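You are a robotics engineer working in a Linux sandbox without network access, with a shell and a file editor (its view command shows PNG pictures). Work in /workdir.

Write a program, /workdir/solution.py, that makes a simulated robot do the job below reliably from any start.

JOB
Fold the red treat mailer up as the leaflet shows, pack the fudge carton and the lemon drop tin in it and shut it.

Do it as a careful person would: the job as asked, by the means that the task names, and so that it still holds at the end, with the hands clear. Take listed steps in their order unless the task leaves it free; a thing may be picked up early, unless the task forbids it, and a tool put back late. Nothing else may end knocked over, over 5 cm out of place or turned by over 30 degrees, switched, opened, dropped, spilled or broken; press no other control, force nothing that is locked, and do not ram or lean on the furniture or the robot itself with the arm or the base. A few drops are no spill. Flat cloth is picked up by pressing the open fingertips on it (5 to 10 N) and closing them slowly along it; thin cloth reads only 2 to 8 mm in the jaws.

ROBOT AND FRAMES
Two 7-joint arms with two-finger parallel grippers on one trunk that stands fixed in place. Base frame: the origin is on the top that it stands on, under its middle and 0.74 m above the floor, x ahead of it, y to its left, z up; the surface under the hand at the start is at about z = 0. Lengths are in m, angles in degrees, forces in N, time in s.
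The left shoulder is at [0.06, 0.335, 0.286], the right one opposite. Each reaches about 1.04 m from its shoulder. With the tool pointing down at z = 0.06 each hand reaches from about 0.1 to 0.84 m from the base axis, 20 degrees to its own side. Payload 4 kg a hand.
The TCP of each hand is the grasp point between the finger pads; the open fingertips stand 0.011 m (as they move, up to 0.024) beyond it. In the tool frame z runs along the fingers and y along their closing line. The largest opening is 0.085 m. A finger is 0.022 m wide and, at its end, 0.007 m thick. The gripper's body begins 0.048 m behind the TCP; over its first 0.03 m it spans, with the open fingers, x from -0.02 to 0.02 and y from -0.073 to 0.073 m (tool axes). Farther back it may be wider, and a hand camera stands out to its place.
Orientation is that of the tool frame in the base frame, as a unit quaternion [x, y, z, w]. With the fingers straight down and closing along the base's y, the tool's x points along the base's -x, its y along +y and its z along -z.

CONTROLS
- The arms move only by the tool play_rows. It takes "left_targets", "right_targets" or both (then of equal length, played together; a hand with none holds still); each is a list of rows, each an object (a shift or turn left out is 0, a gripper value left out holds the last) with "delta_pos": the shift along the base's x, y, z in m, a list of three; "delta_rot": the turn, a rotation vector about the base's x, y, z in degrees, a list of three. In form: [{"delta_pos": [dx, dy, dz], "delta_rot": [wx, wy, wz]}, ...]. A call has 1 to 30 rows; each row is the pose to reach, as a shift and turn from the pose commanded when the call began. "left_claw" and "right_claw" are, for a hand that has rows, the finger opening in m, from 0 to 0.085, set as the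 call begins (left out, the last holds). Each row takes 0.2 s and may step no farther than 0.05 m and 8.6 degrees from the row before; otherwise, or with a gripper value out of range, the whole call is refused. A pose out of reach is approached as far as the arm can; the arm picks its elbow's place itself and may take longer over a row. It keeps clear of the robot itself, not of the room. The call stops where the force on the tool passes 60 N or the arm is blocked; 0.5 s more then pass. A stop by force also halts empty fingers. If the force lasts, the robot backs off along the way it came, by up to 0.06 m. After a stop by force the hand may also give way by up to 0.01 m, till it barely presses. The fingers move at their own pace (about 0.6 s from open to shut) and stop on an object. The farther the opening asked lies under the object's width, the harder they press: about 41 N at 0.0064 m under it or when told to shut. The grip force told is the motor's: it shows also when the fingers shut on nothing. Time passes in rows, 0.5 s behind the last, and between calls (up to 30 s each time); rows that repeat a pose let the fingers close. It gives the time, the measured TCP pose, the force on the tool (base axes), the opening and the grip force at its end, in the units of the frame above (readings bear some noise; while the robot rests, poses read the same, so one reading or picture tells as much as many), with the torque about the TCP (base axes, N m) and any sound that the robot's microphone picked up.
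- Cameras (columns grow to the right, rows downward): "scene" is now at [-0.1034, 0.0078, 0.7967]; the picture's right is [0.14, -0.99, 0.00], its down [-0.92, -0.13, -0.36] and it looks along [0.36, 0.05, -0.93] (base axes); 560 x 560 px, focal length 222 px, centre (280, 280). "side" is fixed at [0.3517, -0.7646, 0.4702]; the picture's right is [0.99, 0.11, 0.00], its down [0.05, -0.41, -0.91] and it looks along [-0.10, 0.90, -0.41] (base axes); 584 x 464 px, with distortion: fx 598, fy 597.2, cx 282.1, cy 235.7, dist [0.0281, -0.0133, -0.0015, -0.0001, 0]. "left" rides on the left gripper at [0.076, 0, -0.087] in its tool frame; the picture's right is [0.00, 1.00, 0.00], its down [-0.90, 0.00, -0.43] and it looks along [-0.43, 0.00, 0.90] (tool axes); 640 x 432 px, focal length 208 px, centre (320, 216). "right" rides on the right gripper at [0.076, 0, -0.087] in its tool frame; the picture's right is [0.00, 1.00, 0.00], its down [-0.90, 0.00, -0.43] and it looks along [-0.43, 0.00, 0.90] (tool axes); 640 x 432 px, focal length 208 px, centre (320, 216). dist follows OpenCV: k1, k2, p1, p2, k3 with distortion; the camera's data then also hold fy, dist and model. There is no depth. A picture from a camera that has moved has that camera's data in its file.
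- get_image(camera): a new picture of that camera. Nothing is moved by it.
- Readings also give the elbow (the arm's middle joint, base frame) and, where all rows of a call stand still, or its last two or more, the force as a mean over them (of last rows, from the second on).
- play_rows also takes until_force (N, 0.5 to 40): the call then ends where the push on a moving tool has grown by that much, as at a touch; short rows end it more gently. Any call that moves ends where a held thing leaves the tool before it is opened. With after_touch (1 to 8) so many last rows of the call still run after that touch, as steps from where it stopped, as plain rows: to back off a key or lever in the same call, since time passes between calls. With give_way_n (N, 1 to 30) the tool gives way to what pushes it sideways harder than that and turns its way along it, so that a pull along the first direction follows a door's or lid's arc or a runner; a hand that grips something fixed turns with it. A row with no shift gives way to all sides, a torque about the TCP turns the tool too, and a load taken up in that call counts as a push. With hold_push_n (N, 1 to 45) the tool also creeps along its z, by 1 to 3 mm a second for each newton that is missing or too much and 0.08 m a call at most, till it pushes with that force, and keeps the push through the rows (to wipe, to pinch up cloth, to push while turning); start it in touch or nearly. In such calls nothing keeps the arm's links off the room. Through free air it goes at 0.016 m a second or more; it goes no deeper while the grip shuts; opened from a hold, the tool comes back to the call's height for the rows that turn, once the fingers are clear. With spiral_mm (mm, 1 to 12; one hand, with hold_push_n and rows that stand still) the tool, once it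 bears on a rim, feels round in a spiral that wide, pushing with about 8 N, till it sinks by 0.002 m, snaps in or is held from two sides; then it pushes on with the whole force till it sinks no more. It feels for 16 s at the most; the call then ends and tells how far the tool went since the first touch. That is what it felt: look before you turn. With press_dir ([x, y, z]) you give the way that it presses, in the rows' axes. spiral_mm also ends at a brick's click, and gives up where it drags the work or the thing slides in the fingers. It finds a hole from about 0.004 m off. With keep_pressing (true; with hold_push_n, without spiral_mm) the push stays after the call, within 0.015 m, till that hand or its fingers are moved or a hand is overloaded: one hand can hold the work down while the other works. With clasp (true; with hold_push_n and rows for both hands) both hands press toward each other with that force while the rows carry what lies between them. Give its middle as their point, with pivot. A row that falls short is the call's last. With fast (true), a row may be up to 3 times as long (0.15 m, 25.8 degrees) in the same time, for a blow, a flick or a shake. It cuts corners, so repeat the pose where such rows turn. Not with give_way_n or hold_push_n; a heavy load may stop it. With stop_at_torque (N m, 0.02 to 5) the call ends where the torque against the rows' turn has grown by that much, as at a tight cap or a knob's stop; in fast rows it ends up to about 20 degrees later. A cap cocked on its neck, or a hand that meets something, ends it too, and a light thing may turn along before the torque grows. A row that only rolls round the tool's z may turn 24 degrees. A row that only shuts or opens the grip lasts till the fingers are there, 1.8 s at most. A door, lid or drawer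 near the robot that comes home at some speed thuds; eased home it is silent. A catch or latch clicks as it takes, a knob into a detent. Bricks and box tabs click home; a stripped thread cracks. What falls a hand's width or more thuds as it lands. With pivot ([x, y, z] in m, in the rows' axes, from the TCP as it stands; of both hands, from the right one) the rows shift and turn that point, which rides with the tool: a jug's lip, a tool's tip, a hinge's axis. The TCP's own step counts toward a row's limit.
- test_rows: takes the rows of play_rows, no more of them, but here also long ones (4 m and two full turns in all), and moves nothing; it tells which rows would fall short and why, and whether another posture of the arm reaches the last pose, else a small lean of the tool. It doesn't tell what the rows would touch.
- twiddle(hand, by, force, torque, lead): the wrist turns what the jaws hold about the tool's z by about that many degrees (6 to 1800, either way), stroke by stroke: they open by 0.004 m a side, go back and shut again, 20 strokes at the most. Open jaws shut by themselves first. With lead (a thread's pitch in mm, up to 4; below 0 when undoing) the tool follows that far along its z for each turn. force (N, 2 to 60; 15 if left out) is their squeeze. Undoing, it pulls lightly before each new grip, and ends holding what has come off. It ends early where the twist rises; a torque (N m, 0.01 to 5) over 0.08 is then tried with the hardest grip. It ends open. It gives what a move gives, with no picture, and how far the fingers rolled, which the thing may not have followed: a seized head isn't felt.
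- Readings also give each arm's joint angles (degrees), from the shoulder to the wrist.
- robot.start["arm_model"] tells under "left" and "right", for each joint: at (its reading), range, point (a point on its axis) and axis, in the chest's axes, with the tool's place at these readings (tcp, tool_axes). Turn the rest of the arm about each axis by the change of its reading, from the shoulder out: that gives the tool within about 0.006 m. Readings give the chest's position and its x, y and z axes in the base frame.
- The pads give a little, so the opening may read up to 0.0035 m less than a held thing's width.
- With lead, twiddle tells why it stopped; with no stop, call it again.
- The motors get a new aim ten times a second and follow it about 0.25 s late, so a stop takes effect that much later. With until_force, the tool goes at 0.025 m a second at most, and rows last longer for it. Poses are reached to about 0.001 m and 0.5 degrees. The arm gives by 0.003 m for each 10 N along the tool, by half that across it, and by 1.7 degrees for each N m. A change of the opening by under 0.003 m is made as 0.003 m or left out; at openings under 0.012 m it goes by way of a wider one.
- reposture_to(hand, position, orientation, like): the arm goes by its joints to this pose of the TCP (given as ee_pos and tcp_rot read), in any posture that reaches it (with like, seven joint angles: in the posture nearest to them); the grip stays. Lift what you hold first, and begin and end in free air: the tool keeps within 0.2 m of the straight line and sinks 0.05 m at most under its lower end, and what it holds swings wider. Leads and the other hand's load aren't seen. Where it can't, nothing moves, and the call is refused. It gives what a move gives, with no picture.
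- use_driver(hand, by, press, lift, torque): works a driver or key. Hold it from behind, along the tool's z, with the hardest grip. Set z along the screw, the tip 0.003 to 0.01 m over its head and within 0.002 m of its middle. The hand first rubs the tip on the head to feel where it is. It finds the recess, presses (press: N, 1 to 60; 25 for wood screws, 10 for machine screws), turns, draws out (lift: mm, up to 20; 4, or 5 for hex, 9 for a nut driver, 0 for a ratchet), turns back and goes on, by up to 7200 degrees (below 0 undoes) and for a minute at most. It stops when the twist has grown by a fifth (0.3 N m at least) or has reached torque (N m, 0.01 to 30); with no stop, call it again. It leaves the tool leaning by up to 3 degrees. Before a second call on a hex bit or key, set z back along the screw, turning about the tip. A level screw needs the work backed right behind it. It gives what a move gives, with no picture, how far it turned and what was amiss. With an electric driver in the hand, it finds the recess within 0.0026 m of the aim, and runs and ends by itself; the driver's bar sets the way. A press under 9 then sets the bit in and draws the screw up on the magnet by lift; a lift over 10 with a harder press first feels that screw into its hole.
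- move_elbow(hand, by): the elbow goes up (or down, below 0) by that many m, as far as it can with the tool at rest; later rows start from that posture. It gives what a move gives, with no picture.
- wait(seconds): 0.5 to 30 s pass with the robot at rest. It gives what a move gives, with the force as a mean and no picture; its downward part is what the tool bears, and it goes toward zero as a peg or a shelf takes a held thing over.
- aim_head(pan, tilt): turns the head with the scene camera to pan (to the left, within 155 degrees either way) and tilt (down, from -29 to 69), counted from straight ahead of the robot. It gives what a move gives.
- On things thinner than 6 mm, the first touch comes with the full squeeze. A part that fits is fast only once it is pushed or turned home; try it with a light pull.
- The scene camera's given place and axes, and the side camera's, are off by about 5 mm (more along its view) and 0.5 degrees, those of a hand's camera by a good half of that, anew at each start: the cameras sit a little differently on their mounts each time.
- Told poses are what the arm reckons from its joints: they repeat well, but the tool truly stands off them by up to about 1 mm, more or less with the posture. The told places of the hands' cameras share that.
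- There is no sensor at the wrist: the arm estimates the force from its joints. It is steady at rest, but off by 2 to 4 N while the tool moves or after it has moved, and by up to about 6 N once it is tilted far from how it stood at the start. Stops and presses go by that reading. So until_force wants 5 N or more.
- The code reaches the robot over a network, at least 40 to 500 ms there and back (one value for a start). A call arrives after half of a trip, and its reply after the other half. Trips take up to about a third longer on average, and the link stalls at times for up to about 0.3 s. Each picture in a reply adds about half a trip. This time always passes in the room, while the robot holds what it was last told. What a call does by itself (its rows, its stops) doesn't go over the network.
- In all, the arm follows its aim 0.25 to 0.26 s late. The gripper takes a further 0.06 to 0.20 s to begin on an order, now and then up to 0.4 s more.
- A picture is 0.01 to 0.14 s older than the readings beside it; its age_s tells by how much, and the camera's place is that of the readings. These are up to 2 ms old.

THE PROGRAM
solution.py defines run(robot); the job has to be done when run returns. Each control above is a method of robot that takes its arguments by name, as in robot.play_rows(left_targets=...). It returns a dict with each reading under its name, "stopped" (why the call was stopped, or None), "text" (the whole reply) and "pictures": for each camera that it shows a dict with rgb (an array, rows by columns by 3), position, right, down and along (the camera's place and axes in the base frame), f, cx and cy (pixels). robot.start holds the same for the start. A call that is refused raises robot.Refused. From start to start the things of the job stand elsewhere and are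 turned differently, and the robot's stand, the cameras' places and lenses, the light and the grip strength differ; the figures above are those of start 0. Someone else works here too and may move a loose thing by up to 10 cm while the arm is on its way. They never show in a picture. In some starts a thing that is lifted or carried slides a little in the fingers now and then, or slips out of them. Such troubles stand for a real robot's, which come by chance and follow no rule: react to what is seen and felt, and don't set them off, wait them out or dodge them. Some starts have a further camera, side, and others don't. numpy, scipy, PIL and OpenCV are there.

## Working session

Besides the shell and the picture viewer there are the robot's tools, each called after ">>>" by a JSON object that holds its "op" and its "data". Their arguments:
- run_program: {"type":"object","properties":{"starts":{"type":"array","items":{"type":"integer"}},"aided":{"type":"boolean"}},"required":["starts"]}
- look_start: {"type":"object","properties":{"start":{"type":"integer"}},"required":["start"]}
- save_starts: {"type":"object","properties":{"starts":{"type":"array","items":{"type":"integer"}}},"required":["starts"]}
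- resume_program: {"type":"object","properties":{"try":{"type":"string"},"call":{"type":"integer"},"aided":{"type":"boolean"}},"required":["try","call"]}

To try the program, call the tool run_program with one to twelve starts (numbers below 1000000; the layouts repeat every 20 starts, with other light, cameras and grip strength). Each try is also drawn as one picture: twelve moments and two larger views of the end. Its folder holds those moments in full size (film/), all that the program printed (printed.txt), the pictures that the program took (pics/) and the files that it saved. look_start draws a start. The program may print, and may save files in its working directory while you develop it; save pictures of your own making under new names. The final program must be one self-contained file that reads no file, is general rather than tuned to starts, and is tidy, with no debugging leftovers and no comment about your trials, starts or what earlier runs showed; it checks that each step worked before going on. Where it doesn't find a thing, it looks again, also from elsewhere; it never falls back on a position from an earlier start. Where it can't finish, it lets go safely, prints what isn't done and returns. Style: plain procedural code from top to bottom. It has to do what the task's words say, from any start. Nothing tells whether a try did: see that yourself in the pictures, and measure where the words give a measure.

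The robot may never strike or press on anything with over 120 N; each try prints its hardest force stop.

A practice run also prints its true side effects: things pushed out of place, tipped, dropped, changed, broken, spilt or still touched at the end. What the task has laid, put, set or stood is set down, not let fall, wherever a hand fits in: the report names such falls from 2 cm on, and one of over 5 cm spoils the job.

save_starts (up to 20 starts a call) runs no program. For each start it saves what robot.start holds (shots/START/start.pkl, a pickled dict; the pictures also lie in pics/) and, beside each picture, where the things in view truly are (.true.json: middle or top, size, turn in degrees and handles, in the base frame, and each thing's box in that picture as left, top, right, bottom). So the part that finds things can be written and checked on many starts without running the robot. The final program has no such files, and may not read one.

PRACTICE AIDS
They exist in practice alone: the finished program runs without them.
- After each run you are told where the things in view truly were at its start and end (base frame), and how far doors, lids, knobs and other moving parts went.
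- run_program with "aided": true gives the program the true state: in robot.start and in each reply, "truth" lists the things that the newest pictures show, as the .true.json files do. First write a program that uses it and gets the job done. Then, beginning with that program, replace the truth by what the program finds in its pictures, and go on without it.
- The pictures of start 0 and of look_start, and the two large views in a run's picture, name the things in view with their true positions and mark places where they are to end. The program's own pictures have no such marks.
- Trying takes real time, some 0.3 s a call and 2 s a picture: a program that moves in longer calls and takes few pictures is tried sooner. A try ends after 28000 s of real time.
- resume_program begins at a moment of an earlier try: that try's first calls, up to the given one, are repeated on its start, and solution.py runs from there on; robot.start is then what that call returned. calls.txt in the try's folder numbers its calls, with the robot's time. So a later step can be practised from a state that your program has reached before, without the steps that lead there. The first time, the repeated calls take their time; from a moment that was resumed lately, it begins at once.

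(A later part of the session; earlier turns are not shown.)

```bash
cd /workdir && ls && cat mk.sh && wc -l dev/*.py && cat dev/p0_core.py
```

```text
__pycache__
all.png
dev
mk.sh
pics
runs
shots
solution.py
start0
summ.py
t.py
t2.py
v.png
v1.png
#!/bin/bash
# usage: mk.sh 'body of run'   -> solution.py (dev build)
cd /workdir; (cat dev/p[0-9]_*.py dev/dbg.py; python3 - "$1" <<'P'
import sys,textwrap
print("\ndef run(robot):\n    begin(robot)\n    try:\n"+textwrap.indent(sys.argv[1],' '*8)+"\n    except GiveUp as e:\n        LOOK['GIVEUP']=('side','scene'); note('GIVEUP', str(e))")
P
) > solution.py; python3 -m py_compile solution.py
   53 dev/dbg.py
   31 dev/e1.py
   20 dev/e2.py
   11 dev/e3.py
   13 dev/g.py
   72 dev/lib.py
  200 dev/mock.py
   17 dev/mont.py
   29 dev/ortho.py
  177 dev/p0_core.py
   32 dev/p1_arm.py
   95 dev/p2_place.py
  336 dev/p3_fold.py
  131 dev/p4_shut.py
   19 dev/sim.py
   13 dev/top.py
 1249 total
import re

import numpy as np
import cv2
from scipy.optimize import least_squares
from scipy.spatial.transform import Rotation

# ---------------------------------------------------------------- moving the hands
# A hand pose is [x, y, z, turn, lean_x, lean_y] in the base frame: the TCP, the compass direction of the
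# camera side of the hand, and how far the wrist leans toward +x and +y.

HANDS = ("left", "right")
TURN_FROM = {"left": -225.0, "right": -135.0}   # the wrist's travel spans a full turn from here
FINGERS_DOWN = Rotation.from_euler("x", 180, degrees=True)
CARD = 3.1

state = {}


class GiveUp(Exception):
    """A step could not be brought about."""


def unit(angle):
    return np.array([np.cos(np.radians(angle)), np.sin(np.radians(angle))])


def turned(points, angle):
    c, s = unit(angle)
    return np.asarray(points, float) @ np.array([[c, s], [-s, c]])


def wrap(angle):
    return (angle + 180.0) % 360.0 - 180.0


def orientation(pose):
    lean = Rotation.from_rotvec([-pose[5], pose[4], 0.0], degrees=True)
    return lean * Rotation.from_euler("z", pose[3], degrees=True) * FINGERS_DOWN


def tip_length(opening):
    """How far the fingertips stand beyond the TCP."""
    return np.sqrt(57.5 ** 2 - (opening / 2 - 5.7) ** 2) - 33.2


def pose_from(position, rot, near):
    """The pose with this position and orientation whose turn lies nearest to 'near'."""
    tail = rot.apply([0, 0, -1.0])
    lean = tail[:2] / max(np.hypot(*tail[:2]), 1e-9) * np.degrees(np.arccos(np.clip(tail[2], -1, 1)))
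    side = (Rotation.from_rotvec([lean[1], -lean[0], 0.0], degrees=True) * rot).apply([1.0, 0, 0])
    return np.r_[position, near + wrap(np.degrees(np.arctan2(side[1], side[0])) - near), lean]


def measured(hand):
    reading = state["reading"]
    roll = reading[hand + "_joint angles"][6] * (-1 if hand == "left" else 1)
    return pose_from(1000 * np.array(reading[hand + "_ee_pos"]), Rotation.from_quat(reading[hand + "_tcp_rot"]),
                     state["pose"][hand][3] if hand in state["pose"] else roll)


def force(hand):
    return np.array(state["reading"][hand + "_force"], float)


def opening(hand):
    return 1000 * state["reading"][hand + "_gripper_width"]


def at(hand, tip, turn, lean=(0, 0), jaws=0.0, nose=(0, 0), frame=None):
    """Pose that puts the fingertips' middle, or the point 'nose' (tool x, y) beside it, at 'tip' of a frame."""
    x, y, yaw = state["box"] if frame is None else frame
    pose = np.zeros(6)
    pose[3] = TURN_FROM[hand] + (turn + yaw - TURN_FROM[hand]) % 360
    pose[4:] = turned(lean, yaw)
    pose[:3] = np.r_[turned(tip[:2], yaw) + (x, y), tip[2]] - orientation(pose).apply([*nose, tip_length(jaws)])
    return pose


def raised(pose, by):
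    return pose + np.array([0, 0, by, 0, 0, 0])


def in_rows(start, way, speed, count=None):
    """Even steps along the waypoints: 'speed' mm a second at the most, and within a row's turn."""
    knots = np.array([start, *way])
    steps = np.diff(knots, axis=0)
    spin = np.hypot(steps[:, 4], steps[:, 5]) + np.abs(steps[:, 3])
    length = np.maximum(np.linalg.norm(steps[:, :3], axis=1) / (0.2 * speed), spin / 8.2)
    if count is None:
        cuts = np.maximum(np.ceil(length - 1e-6), 1).astype(int)
        return [a + step * (i + 1) / n for a, step, n in zip(knots, steps, cuts) for i in range(n)]
    along = np.r_[0, np.cumsum(length + 1e-6)]
    return [np.array([np.interp(t, along, column) for column in knots.T])
            for t in np.linspace(0, along[-1], count + 1)[1:]]


def play(rows, jaws, carrying=False, **options):
    """Play the hands' rows, 30 to a call; False if the robot stopped them."""
    claws = {hand + "_claw": float(width) / 1000 for hand, width in jaws.items() if width is not None}
    while any(rows.values()):
        targets = {}
        for hand, poses in rows.items():
            start = state["pose"][hand]
            back = orientation(start).inv()
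            targets[hand + "_targets"] = [
                {"delta_pos": ((pose[:3] - start[:3]) / 1000).tolist(),
                 "delta_rot": (orientation(pose) * back).as_rotvec(degrees=True).tolist()} for pose in poses[:30]]
            state["pose"][hand] = poses[:30][-1]
        state["reading"] = state["robot"].play_rows(**targets, **claws, **options)
        stopped, claws = state["reading"]["stopped"], {}
        state["clicks"] = state.get("clicks", 0) + ("click" in state["reading"]["text"])
        if not stopped:
            rows = {hand: poses[30:] for hand, poses in rows.items()}
            continue
        # A stop leaves both hands where they stand, without any push.
        wanted, state["pose"] = state["pose"], {hand: measured(hand) for hand in HANDS}
        if carrying or "left the tool" not in stopped:
            return False
        # The robot takes card that both fingers only touched for a load: go on from where it stopped.
        row = re.search(r"row (\d+)", stopped)
        row = min(int(row.group(1)) if row else 30, len(poses[:30])) - 1
        rest = {hand: rows[hand][row:] if hand in rows else [wanted[hand]] * len(poses[row:]) for hand in HANDS}
        count = max(len(in_rows(state["pose"][hand], rest[hand][:1], 150.0)) for hand in HANDS)
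        rows = {hand: in_rows(state["pose"][hand], rest[hand][:1], 150.0, count) + rest[hand][1:] for hand in HANDS}
    return True


def go(hand, way, speed=200.0, jaws=None, pause=0.0, **options):
    """Move one hand along waypoints, then stay there for 'pause' seconds."""
    rows = in_rows(state["pose"][hand], way, speed)
    done = play({hand: rows + rows[-1:] * int(round(pause / 0.2))}, {hand: jaws}, **options)
    if not done and "until_force" not in options:
        raise GiveUp("the %s hand was stopped: %s" % (hand, state["reading"]["stopped"]))
    return done


def fly(ways, speed=220.0, jaws=None):
    """Move one or both hands along waypoints that end in free air, and make sure they got there."""
    rows = {hand: in_rows(state["pose"][hand], way, speed) for hand, way in ways.items()}
    count = max(len(poses) for poses in rows.values())
    if not play({hand: poses + poses[-1:] * (count - len(poses)) for hand, poses in rows.items()}, jaws or {}):
        raise GiveUp("a hand was stopped on its way: %s" % state["reading"]["stopped"])
    for hand, way in ways.items():
        for attempt in range(3):
            off = measured(hand) - way[-1]
            if np.linalg.norm(off[:3]) < 2.0 and np.abs(off[3:]).max() < 1.5:
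                break
            if attempt == 2:
                raise GiveUp("the %s hand does not get to its place" % hand)
            state["pose"][hand] = measured(hand)
            go(hand, way[-1:], 100.0)


def set_jaws(hand, width, pause=0.4):
    go(hand, [state["pose"][hand]], jaws=width, pause=pause)


def over(hand, pose, height):
    """Waypoints up to a height, across, and down to the pose."""
    here = state["pose"][hand]
    up, across = raised(here, max(height - here[2], 0)), raised(pose, max(height - pose[2], 0))
    return [up, across, pose]


def press(hand, pose, newtons=25.0):
    """Lower the fingertips onto the card at this pose until the arm's give bears on it with about that force."""
    before = force(hand)[2]
    depth = 1.5 + 0.3 * newtons
    go(hand, [raised(pose, 3), pose, raised(pose, -depth)], 60.0)
    for attempt in range(3):
        missing = newtons - (force(hand)[2] - before)
        if missing < 0.25 * newtons:
            return depth
        depth += min(0.3 * missing, 4.0)
        go(hand, [raised(pose, -depth)], 30.0)
    raise GiveUp("the %s hand finds nothing to press on" % hand)
```

```bash
cd /workdir && cat dev/p1_arm.py dev/p2_place.py dev/p3_fold.py
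```

```text
# ---------------------------------------------------------------- keeping the elbows in

def arm_at(hand, joints):
    """TCP, tool orientation and elbow for these joint angles, from the robot's own arm model."""
    model, start = state["arms"][hand], state["reading"]
    rot, shift, elbow = Rotation.from_matrix(np.array(start["chest axes"]).T), np.array(start["chest position"]), None
    for index, (angle, zero, point, axis) in enumerate(zip(joints, model["at"], model["point"], model["axis"])):
        place = rot.apply(point) + shift
        if index == 3:
            elbow = place
        rot = rot * Rotation.from_rotvec(np.array(axis) * (angle - zero), degrees=True)
        shift = place - rot.apply(point)
    tool = rot * Rotation.from_matrix(np.array(model["tool_axes"]).T)
    return 1000 * (rot.apply(model["tcp"]) + shift), tool, 1000 * elbow


def set_elbow(hand, out, pose=None):
    """Swing the elbow until it stands 'out' mm from the robot's middle, and the hand through free air to a pose."""
    pose = state["pose"][hand] = state["pose"][hand] if pose is None else pose
    goal = orientation(pose)

    def misses(joints):
        tcp, tool, elbow = arm_at(hand, joints)
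        return np.r_[tcp - pose[:3], 300 * (tool * goal.inv()).as_rotvec(),
                     0.1 * (elbow[1] - (out if hand == "left" else -out))]
    low, high = np.array(state["arms"][hand]["range"]).T + [[4.0], [-4.0]]
    low[[1, 5]] = 5.0
    fits = [least_squares(misses, (60, 25, 60, 115, -40, 60, roll), bounds=(low, high), max_nfev=25)
            for roll in (-90, 90)]
    joints = min(fits, key=lambda fit: fit.cost).x
    state["reading"] = state["robot"].reposture_to(hand=hand, position=(pose[:3] / 1000).tolist(),
                                                   orientation=goal.as_quat().tolist(), like=joints.tolist())

# ---------------------------------------------------------------- bringing the flat blank into place

WALLS_POSE = np.array([285.0, -105.0, 0.0])     # lid to the left: front and back wall face the two arms
SIDES_POSE = np.array([410.0, 0.0, 90.0])      # lid ahead: the two side walls face the two arms
TURNING_SPOT = np.array([282.0, 8.0])           # the blank can make a full turn about here
BLANK_MIDDLE = np.array([0.0, 39.0])            # middle of the smallest circle round the blank
ROBOT_FEET = np.array([[35.0, 0.0], [60.0, 330.0], [60.0, -330.0]])
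SHOULDERS = {"left": np.array([60.0, 335.0, 286.0]), "right": np.array([60.0, -335.0, 286.0])}
# Pairs of inside corners of the blank's outline: a fingertip in each, and it cannot get away.
CAGES = [np.array(pair) for side in (1.0, -1.0) for pair in (
    [(137 * side, 53), (-137 * side, -53)], [(82 * side, 202), (-137 * side, -53)])]


def room_for(hand, poses):
    """Least margin to the robot's feet, the elbow's fold and the wrist's stops, up to the first pose without any."""
    margins = []
    for pose in poses:
        parts = pose[:3] + orientation(pose).apply([(0, 0, -60), (0, 55, -60), (0, -55, -60), (85, 0, -100),
                                                    (-25, 0, -100), (0, 0, -310)])
        margin = min(np.linalg.norm(parts[:5, None, :2] - ROBOT_FEET, axis=2).min() - 62,
                     np.linalg.norm(parts[5] - SHOULDERS[hand]) - 258, 150 - abs(pose[3] - TURN_FROM[hand] - 180))
        if margin < 0:
            break
        margins.append(margin)
    return np.array(margins)


def blank_way(start):
    """Poses of the blank on its way: to the turning spot, round, and on to where the walls are folded."""
    start = np.r_[start[:2], wrap(start[2])]
    knots = [start]
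    if abs(start[2]) > 12:
        knots += [np.r_[TURNING_SPOT - turned(BLANK_MIDDLE, yaw), yaw]
                  for yaw in np.linspace(start[2], 0, int(abs(start[2]) / 6) + 2)]
    knots.append(WALLS_POSE)
    way = [start]
    for a, b in zip(knots, knots[1:]):
        count = int(max(np.linalg.norm(b[:2] - a[:2]) / 22, abs(b[2] - a[2]) / 6)) + 1
        way += [a + (b - a) * (i + 1) / count for i in range(count)]
    return way


def nook_pose(hand, grip, box, gap=0.0, z=0.0):
    """Shut fingers leaning into an inside corner of the blank, 'gap' clear of both its edges."""
    corner, quarter, lean = grip
    out = np.sign(corner)
    nose = -np.round([out @ unit(quarter), out @ unit(quarter - 90)]) * (11, 7)
    pose = at(hand, (*(corner + out * (gap + 0.5)), z), quarter, -out * lean, nose=nose, frame=box)
    pose[3] = quarter + box[2]
    return pose


def best_cage(way):
    """The pair of corners, and the hands' turns in them, that takes the blank farthest along its way."""
    options = []
    for pair in CAGES + [pair[::-1] for pair in CAGES]:
        across = np.degrees(np.arctan2(*(pair[0] - pair[1])[::-1]))
        usable = way[:np.argmin([abs(wrap(box[2] + across - 90)) < 82 for box in way] + [False])]
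        if len(usable) < 2:
            continue
        best = {}
        for hand, corner in zip(HANDS, pair):
            scores = []
            first = int(round((TURN_FROM[hand] - way[0][2]) / 90)) * 90
            for lean, cost in (((9, 9), 0), ((18, 1), 100), ((1, 18), 100)):
                for quarter in range(first, first + 361, 90):
                    grip = corner, quarter, lean
                    margins = room_for(hand, (nook_pose(hand, grip, box) for box in usable))
                    scores.append((len(margins), np.minimum(margins, 60).sum() / max(len(margins), 1) - cost, grip))
            best[hand] = max(scores, key=lambda score: score[:2])
        options.append((min(best[hand][0] for hand in HANDS), sum(best[hand][1] for hand in HANDS),
                        {hand: best[hand][2] for hand in HANDS}))
    reach, _, grips = max(options, key=lambda option: option[:2], default=(0, 0, None))
    if reach < 2:
        raise GiveUp("the hands cannot get at the blank's corners")
    return way[:reach], grips


def shove_blank():
    """Cage the blank between two fingertips on the table and take it as far along its way as they can."""
    way, grips = best_cage(blank_way(state["box"]))

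    def both(box, gap, z):
        return {hand: nook_pose(hand, grips[hand], box, gap, z) for hand in HANDS}
    fly({hand: over(hand, pose, 90) for hand, pose in both(way[0], 10, 15).items()}, jaws=dict.fromkeys(HANDS, 0))
    note("cage", len(way), str({h: (*g[0].astype(int).tolist(), *g[1:]) for h, g in grips.items()}), way[-1])
    steps = [both(way[0], 10, z) for z in (7, 1, -1.2)] + [both(way[0], gap, -1.2) for gap in (6, 2, 2)]
    steps += [both(box, 2, -1.2) for box in way[1:]] + [both(way[-1], gap, -1.2) for gap in (2, 1, 0.5, 0.5, 4, 6)]
    steps += [both(way[-1], 6, z) for z in (10, 50)]
    if not play({hand: [step[hand] for step in steps] for hand in HANDS}, {}):
        raise GiveUp("the blank does not slide: %s" % state["reading"]["stopped"])
    state["box"] = way[-1]
    note("shoved", err())
    fly({hand: [pose] for hand, pose in both(way[-1], 6, 70).items()})
# ---------------------------------------------------------------- folding

# Grips on the lid: the fingertips' way out from its middle and up from its crease, and the hand's outward lean.
CORNER = (72.0, 68.0, 36.0)
TOP = (55.0, 80.0, 25.0)

def flap_pose(hand, hinge, out, corner, lean, turn):
    """Shut fingers behind a flap, their leading corner at (outward, up) from the flap's hinge."""
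    nose = -11.0 if abs(wrap(turn - out)) < 90 else 11.0
    return at(hand, np.r_[hinge + corner[0] * unit(out), corner[1]], turn, lean * unit(out), nose=(nose, 0))


def hold_pose(hand, spot, turn, lean, jaws=85.0):
    """Spread fingertips on the flat card, the hand leaning toward its camera side."""
    return at(hand, (*spot, CARD), turn, lean * unit(turn), jaws=jaws, nose=(11 * np.sign(lean), 0))


def behind_flap(hand, hinge, out, length, angle, overlap, lean, turn):
    """Pose in which the fingers bear a flap at this angle, reaching 'overlap' past its free edge."""
    edge = length * unit(angle) + CARD / 2 * unit(angle - 90) + (0, CARD / 2)
    return flap_pose(hand, hinge, out, edge - overlap * unit(max(angle, 90 - lean)), lean, turn)


def peel(hand, hinge, out, length, turn):
    """Lift a flat flap by friction: a steady push on its cut edge while the fingertips rise along its arc."""
    inward = np.r_[-unit(out + state["box"][2]), 0.0]

    def pose(outward, up, lean=0.0):
        return flap_pose(hand, hinge, out, (outward, up), lean, turn)

    def lift(push, level, lean):
        fly({hand: [raised(state["pose"][hand], 2), pose(length + 12, 26), pose(length + 10, 6)]}, 120.0)
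        go(hand, [pose(length + 8, level)], 30.0)
        arc = [pose(length * unit(angle)[0] - 1, level + length * unit(angle)[1], lean * angle / 30)
               for angle in (0,) * 9 + (1, 3, 7, 12, 18, 24, 30)]
        play({hand: arc}, {}, hold_push_n=push, press_dir=inward.tolist())
        state["pose"][hand] = measured(hand)
        note("lift", err(hand), (measured(hand) - arc[-1])[:3] @ inward)
        return -force(hand) @ inward > push / 2

    for push in (14, 16, 18):
        if lift(push, -0.3, 0):
            break
    # The crease now keeps the flap ajar: take its edge again, higher up on the fingers.
    lift(9, 0.5, 22)


def swing_up(hand, hinge, out, length, turn, to, pause):
    """Carry a peeled flap to an angle and hold it there for the crease to set."""
    way = [behind_flap(hand, hinge, out, length, angle, 11, 25, turn) for angle in np.linspace(45, to, int(to / 10))]
    go(hand, way, 50.0, pause=pause)
    note("swung", hand, force(hand))
    return way[::-1]


def fold_front_wall():
    hinge = np.array([50.0, -51.4])
    hold = hold_pose("left", (25, 10), 90, 25)
    fly({"left": over("left", raised(hold, 20), 60),
         "right": over("right", flap_pose("right", hinge, -90, (70, 20), 0, -90), 110)},
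        jaws={"left": 85, "right": 0})
    press("left", hold, 34)
    peel("right", hinge, -90, 58, -90)
    back = swing_up("right", hinge, -90, 58, -90, 151, 12.0)
    fly({"right": back[1:9:2] + [flap_pose("right", hinge, -90, (45, 60), 20, -90)]}, 120.0)
    note("front wall")


def fold_back_wall():
    # Raise the tuck flap to serve as a handle.
    hinge = np.array([45.0, 209.1])
    hold = hold_pose("right", (20, 165), -90, 30)
    fly({"left": [raised(state["pose"]["left"], 60), flap_pose("left", hinge, 90, (64, 70), 0, 90),
                  flap_pose("left", hinge, 90, (64, 20), 0, 90)]}, jaws={"left": 0})
    fly({"right": over("right", raised(hold, 20), 110)}, jaws={"right": 85})
    press("right", hold, 34)
    peel("left", hinge, 90, 52, 90)
    back = swing_up("left", hinge, 90, 52, 90, 105, 0.4)
    fly({"left": back[1:6:2] + [flap_pose("left", hinge, 90, (50, 70), 10, 90)]}, 120.0)
    note("tuck")
    hold = hold_pose("right", (36, 5), -90, 30)
    fly({"right": over("right", raised(hold, 20), 65)})
    press("right", hold, 30)
    fly({"left": [at("left", (-30, 222, 66), 0, jaws=0), at("left", (-30, 222, 20), 0)]}, jaws={"left": 85})
    go("left", [at("left", (-30, 209.1, 20), 0)], 40.0, jaws=0, pause=0.8)
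    note("gripped", opening("left"))

    # Draw lid and back wall upright by it.
    def drawn(angle):
        crease = np.array([51.4, CARD / 2]) + np.interp(angle, [0, 30], [157.7, 157.0]) * unit(angle)
        tilt = np.interp(angle, [0, 45, 96], [90, 94, 103])
        y, z = crease + 18.5 * unit(tilt)
        return at("left", (-30, y, z), 0, (0, 90 - tilt))
    go("left", [drawn(a) for a in np.linspace(0, 96, 15)], 110.0, pause=2.0)
    note("drawn", force("left"), force("right"))
    go("left", [drawn(a) for a in np.linspace(90, 56, 6)], 150.0)
    set_jaws("left", 85)
    side = hold_pose("right", (193, 0), 0, 0, jaws=70)
    fly({"left": [raised(state["pose"]["left"], 60), at("left", (55, 250, 220), 90, (0, 20))],
         "right": over("right", raised(side, 20), 110)}, jaws={"right": 70})
    note("let go")

    # Push the wall on from behind, past upright, so that it springs back to nearly upright.
    press("right", side, 28)
    hinge = np.array([60.0, 51.4])
    fly({"left": [flap_pose("left", hinge, 90, (190, 90), 40, 90), flap_pose("left", hinge, 90, (125, 30), 54, 90)]},
        jaws={"left": 0})
    way = [behind_flap("left", hinge, 90, 58, a, 11, np.interp(a, [80, 137], [54, 35]), 90)
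           for a in np.linspace(45, 146, 12)]
    go("left", way, 70.0, pause=12.0)
    note("swung", force("left"))
    fly({"left": way[-3:3:-2] + [flap_pose("left", hinge, 90, (95, 70), 45, 90)]}, 120.0)
    note("back wall")


def hand_at(side):
    """The hand that belongs to that end of the box (+1 or -1 along its x)."""
    return HANDS[side < 0]


def wall_grip(side, box=None, z=30.0, y=-51.4, tilt=0.0):
    """That end's hand on the front wall; with a tilt it raises the box's other end off the table."""
    x, z = turned((-38.0, z), -tilt) + (93.0, 0.0)
    return at(hand_at(side), (x * side, y, z), 90 - 90 * side, ((15 + tilt) * side, 0), frame=box)


def grip_front_wall(side):
    """Take the front wall with that end's hand; the other hand then lets go of it."""
    hand, other = hand_at(side), hand_at(-side)
    fly({hand: over(hand, wall_grip(side, z=70, y=-57), 125)}, jaws={hand: 45})
    go(hand, [wall_grip(side, y=-54)], 100.0)
    go(hand, [wall_grip(side)], 30.0, jaws=0, pause=0.6)
    if opening(hand) < 1:
        raise GiveUp("the front wall is not in the fingers")
    if state.get("holder") == other:
        set_jaws(other, 30)
        fly({other: [wall_grip(-side, z=85)]})
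    state["holder"] = hand


def slide_box(side, goal):
    """That end's hand slides the box to another pose by what it holds of it."""
    hand, start = hand_at(side), state["box"]
    grip, count = state["pose"][hand], int(abs(goal[2] - start[2]) / 8) + 1
    way = []
    for box in np.linspace(start, goal, count + 1)[1:]:
        spin = box[2] - start[2]
        way.append(np.r_[box[:2] + turned(grip[:2] - start[:2], spin), grip[2], grip[3] + spin, turned(grip[4:], spin)])
    go(hand, way, 120.0)
    state["box"] = goal
    note("slid")


def ear_pose(side, end, angle, clear=0.0, z=29.0):
    """Shut fingers on the outer face of an ear that is folded by this angle; end is -1 at the front wall."""
    along, normal = unit(angle), unit(angle - 90)
    reach = np.interp(angle, [40, 100, 150], [38, 26, 36]) if end > 0 else 36
    x, y = np.array([90.0, -57.0 if end > 0 else -51.4]) + reach * along + (np.abs(normal) @ (11, 7) + 1.5 + clear) * normal
    lean = (46, np.interp(angle, [0, 70], [0, -15])) if end > 0 else (14, 3)
    return at(hand_at(side), (x * side, -y * end, z), 90 - 90 * side, (lean[0] * side, lean[1]))


def fold_ears(side):
    """Sweep each ear round, well past square, so that it springs back to about square."""
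    hand = hand_at(side)

    def outside(y, z, lean):
        return at(hand, (175 * side, y, z), 90 - 90 * side, (lean * side, 0))
    fly({hand: over(hand, outside(-20, 70, 25), 110)}, jaws={hand: 0})
    for end, approach in ((1, outside(78, 29, 38)), (-1, outside(-86, 25, 14))):
        fly({hand: [approach, ear_pose(side, end, 0, 14 if end > 0 else 26)]})
        go(hand, [ear_pose(side, end, angle) for angle in np.linspace(0, 160, 14)], 70.0, pause=3.0)
        note("ear", err(hand))
        fly({hand: [ear_pose(side, end, 130), ear_pose(side, end, 105), ear_pose(side, end, 80, 8),
                    outside(0, 25, 20)]}, 150.0)
    note("ears")


def side_pose(side, x, z, lean, aside, jaws=0.0, y=-4.0):
    """Fingers astride a side wall, the gripping face of the outer fingertip at x, z; 'aside' clears the lid."""
    return at(hand_at(side), (x * side, y, z), -90, (lean * side, -aside), jaws=jaws, nose=(0, -side * jaws / 2))


def tilted(pose, side, angle):
    """A holding pose after the box has been tipped up about the bottom edge of that end."""
    yaw = state["box"][2]
    edge = np.r_[state["box"][:2] + 94.0 * side * unit(yaw), 0.0]
    swing = Rotation.from_rotvec(np.r_[unit(yaw + 90), 0.0] * angle * side, degrees=True)
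    return pose_from(edge + swing.apply(pose[:3] - edge), swing * orientation(pose), pose[3])


def curl_side(side):
    """Tip the box to get the fingers under that side's flap, carry the flap up and bend it in over the ears."""
    hand, holder = hand_at(side), hand_at(-side)
    grip = state["pose"][holder]
    fly({hand: over(hand, side_pose(side, 236, 13, 27, 0), 50)}, jaws={hand: 0})
    go(holder, [tilted(grip, -side, angle) for angle in (3, 6, 9)], 40.0)
    go(hand, [side_pose(side, 208, 12, 33, 0)], 60.0)
    go(holder, [tilted(grip, -side, angle) for angle in (6, 3, 1.5, 0.5, 0)], 40.0)
    note("caught")
    way = (197, 37, 33, 0), (184, 57, 32, 0), (160, 80, 32, 3), (125, 94, 32, 10), (90, 96, 28, 16), (62, 89, 20, 20)
    go(hand, [side_pose(side, *knot) for knot in way], 80.0)
    bear_down(-side, 87, 92)
    way = (48, 72, 8, 22), (45, 54, 0, 22), (48, 42, 0, 22), (54, 31, 0, 22), (60, 26, 0, 22)
    go(hand, [side_pose(side, *knot) for knot in way], 80.0, pause=4.0)
    note("curled", err(hand))
    fly({hand: [side_pose(side, *knot) for knot in ((47, 45, 0, 22), (50, 75, 8, 22), (75, 100, 18, 18), (130, 118, 18, 10))]}, 110.0)
    note("free")


def lid_grip(side, wall, lid, back=0.0, grip=CORNER):
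    """That end's hand on the lid, with back wall and lid standing at these angles to the table."""
    hand, (x, y, yaw), (out, up, lean) = hand_at(side), state["box"], grip
    tip = np.r_[side * (out + back * unit(lean)[1]),
                (51.4, CARD / 2) + 58 * unit(wall) + (up + back * unit(lean)[0]) * unit(lid)]
    upright = at(hand, tip, 90 - 90 * side, (lean * side, 0))
    rot = Rotation.from_rotvec(np.r_[unit(yaw), 0.0] * (lid - 90), degrees=True) * orientation(upright)
    tip = np.r_[turned(tip[:2], yaw) + (x, y), tip[2]]
    return pose_from(tip - rot.apply([0, 0, tip_length(CARD)]), rot, upright[3])


def hold_lid(side, wall, lid, grip=CORNER):
    """Take the lid with that end's hand."""
    hand = hand_at(side)
    fly({hand: [at(hand, (165 * side, 10, 180), 90 - 90 * side, (30 * side, 0)), lid_grip(side, wall, lid, 75, grip)]},
        jaws={hand: 70 if grip == CORNER else 85})
    go(hand, [lid_grip(side, wall, lid, 0, grip)], 100.0)
    set_jaws(hand, 0, 0.6)
    note("lid gripped", opening(hand), err(hand))


def bear_down(side, wall, lid, grip=CORNER, by=3.0):
    """Bring wall and held lid to these angles, and by the lid press the box onto the table."""
    pose = lid_grip(side, wall, lid, 0, grip)
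    pose[:3] += np.r_[max(wall - lid, 0) / 12 * unit(state["box"][2] + 90), -by]
    go(hand_at(side), [pose], 45.0)
    note("borne", err(hand_at(side)))


def roll_side(side):
    """Roll the inner wall over the ears and pinch it to the outer wall until its tab clicks."""
    hand = hand_at(side)
    fly({hand: [side_pose(side, 165, 80, 42, 4, 85), side_pose(side, 155, 32, 48, 4, 85)]}, jaws={hand: 85})
    go(hand, [side_pose(side, x, z, 48, 4, 85) for x, z in ((124, 21), (114, 28), (105, 32), (95, 34))], 70.0)
    note("upright", err(hand))
    for jaws in (77, 69, 61, 54, 48, 42, 36, 30):
        lean, aside = np.interp(jaws, [12, 42, 50], [0, 38, 48]), np.interp(jaws, [12, 50], [22, 4])
        go(hand, [side_pose(side, 95.5, 34, lean, aside, jaws)], 60.0, jaws=jaws)
    note("half", opening(hand), err(hand))

    # The tab has to ride over the floor, which takes a pinch low down.
    go(hand, [side_pose(side, 95.5, 28, 9, 20, 30), side_pose(side, 95.5, 20, 0, 22, 30)], 40.0)
    note("low", opening(hand), err(hand))
    for jaws in (24, 18, 12):
        go(hand, [side_pose(side, 95.5, 20, 0, 22, jaws)], 60.0, jaws=jaws)
        note("loose", opening(hand), err(hand))
    for attempt in range(4):
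        set_jaws(hand, 0)
        if opening(hand) < 10.5:
            break
        set_jaws(hand, opening(hand) + 5)
    go(hand, [side_pose(side, 94, 12, 0, 22, 9)], 20.0)
    note("down", opening(hand), err(hand), state["clicks"])


def seat_side(side):
    """Let go of the rolled wall and press it home from above."""
    hand = hand_at(side)
    go(hand, [side_pose(side, 94.5, 17, 0, 22, 9)], 30.0, jaws=20)
    fly({hand: [side_pose(side, 90, 76, 0, 22)]}, 100.0)
    note("released", state["clicks"])
    set_jaws(hand, 0, 0.2)
    press(hand, side_pose(side, 89, 66, 0, 22), 28)
    note("pressed", err(hand), state["clicks"])
    fly({hand: [side_pose(side, 89, 80, 0, 22)]})


def let_lid_go(side, wall, lid, grip=CORNER):
    hand = hand_at(side)
    go(hand, [lid_grip(side, wall, lid, 0, grip)], 30.0)
    set_jaws(hand, 40 if grip == CORNER else 85)
    fly({hand: [lid_grip(side, wall, lid, 70, grip), at(hand, (180 * side, 10, 180), 90 - 90 * side, (25 * side, 0))]})


def fold_sides():
    set_jaws("right", 8)
    set_jaws("right", 40, 0.2)
    fly({"right": [wall_grip(-1, z=85)]})
    hold_lid(-1, 77, 82)
    bear_down(-1, 77, 84)
    curl_side(1)
    hold_lid(1, 87, 92)
    let_lid_go(-1, 87, 90)
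    slide_box(1, SIDES_POSE + (0, 30, 0))
    bear_down(1, 77, 84)
    curl_side(-1)
    roll_side(-1)
    seat_side(-1)
    finish_sides()


def hold_side(side, y=-4.0, z=30.0, aside=22.0):
    """Pinch a finished side wall."""
    hand = hand_at(side)
    fly({hand: [side_pose(side, 90, 80, 0, aside, y=y - 10), side_pose(side, 90, z, 0, aside, y=y)]}, 120.0, jaws={hand: 28})
    set_jaws(hand, 0)


def let_side_go(side):
    hand = hand_at(side)
    set_jaws(hand, 26, 0.2)
    fly({hand: [raised(state["pose"][hand], 55)]})


def finish_sides():
    hold_side(-1)
    let_lid_go(1, 87, 90)
    slide_box(-1, SIDES_POSE + (0, -30, 0))
    roll_side(1)
    seat_side(1)


def aside(hand, height=260.0):
    """Where a hand waits on its own side of the box."""
    side = 1 if hand == "left" else -1
    return np.array([290.0, side * 310.0, height, side * 45.0, 0.0, 0.0])


def turn_box():
    """Bring the box round, its lid toward the robot, so that each arm faces one end of it."""
    fly({"right": over("right", aside("right"), 180), "left": [raised(state["pose"]["left"], 90)]})
    fly({"left": over("left", wall_grip(1, z=250, y=-60), 265)})
    set_elbow("left", 130)
    grip_front_wall(1)
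    slide_box(1, np.array([310.0, -20.0, 70.0]))
    slide_box(1, SIDES_POSE + (0, 30, 0))
```

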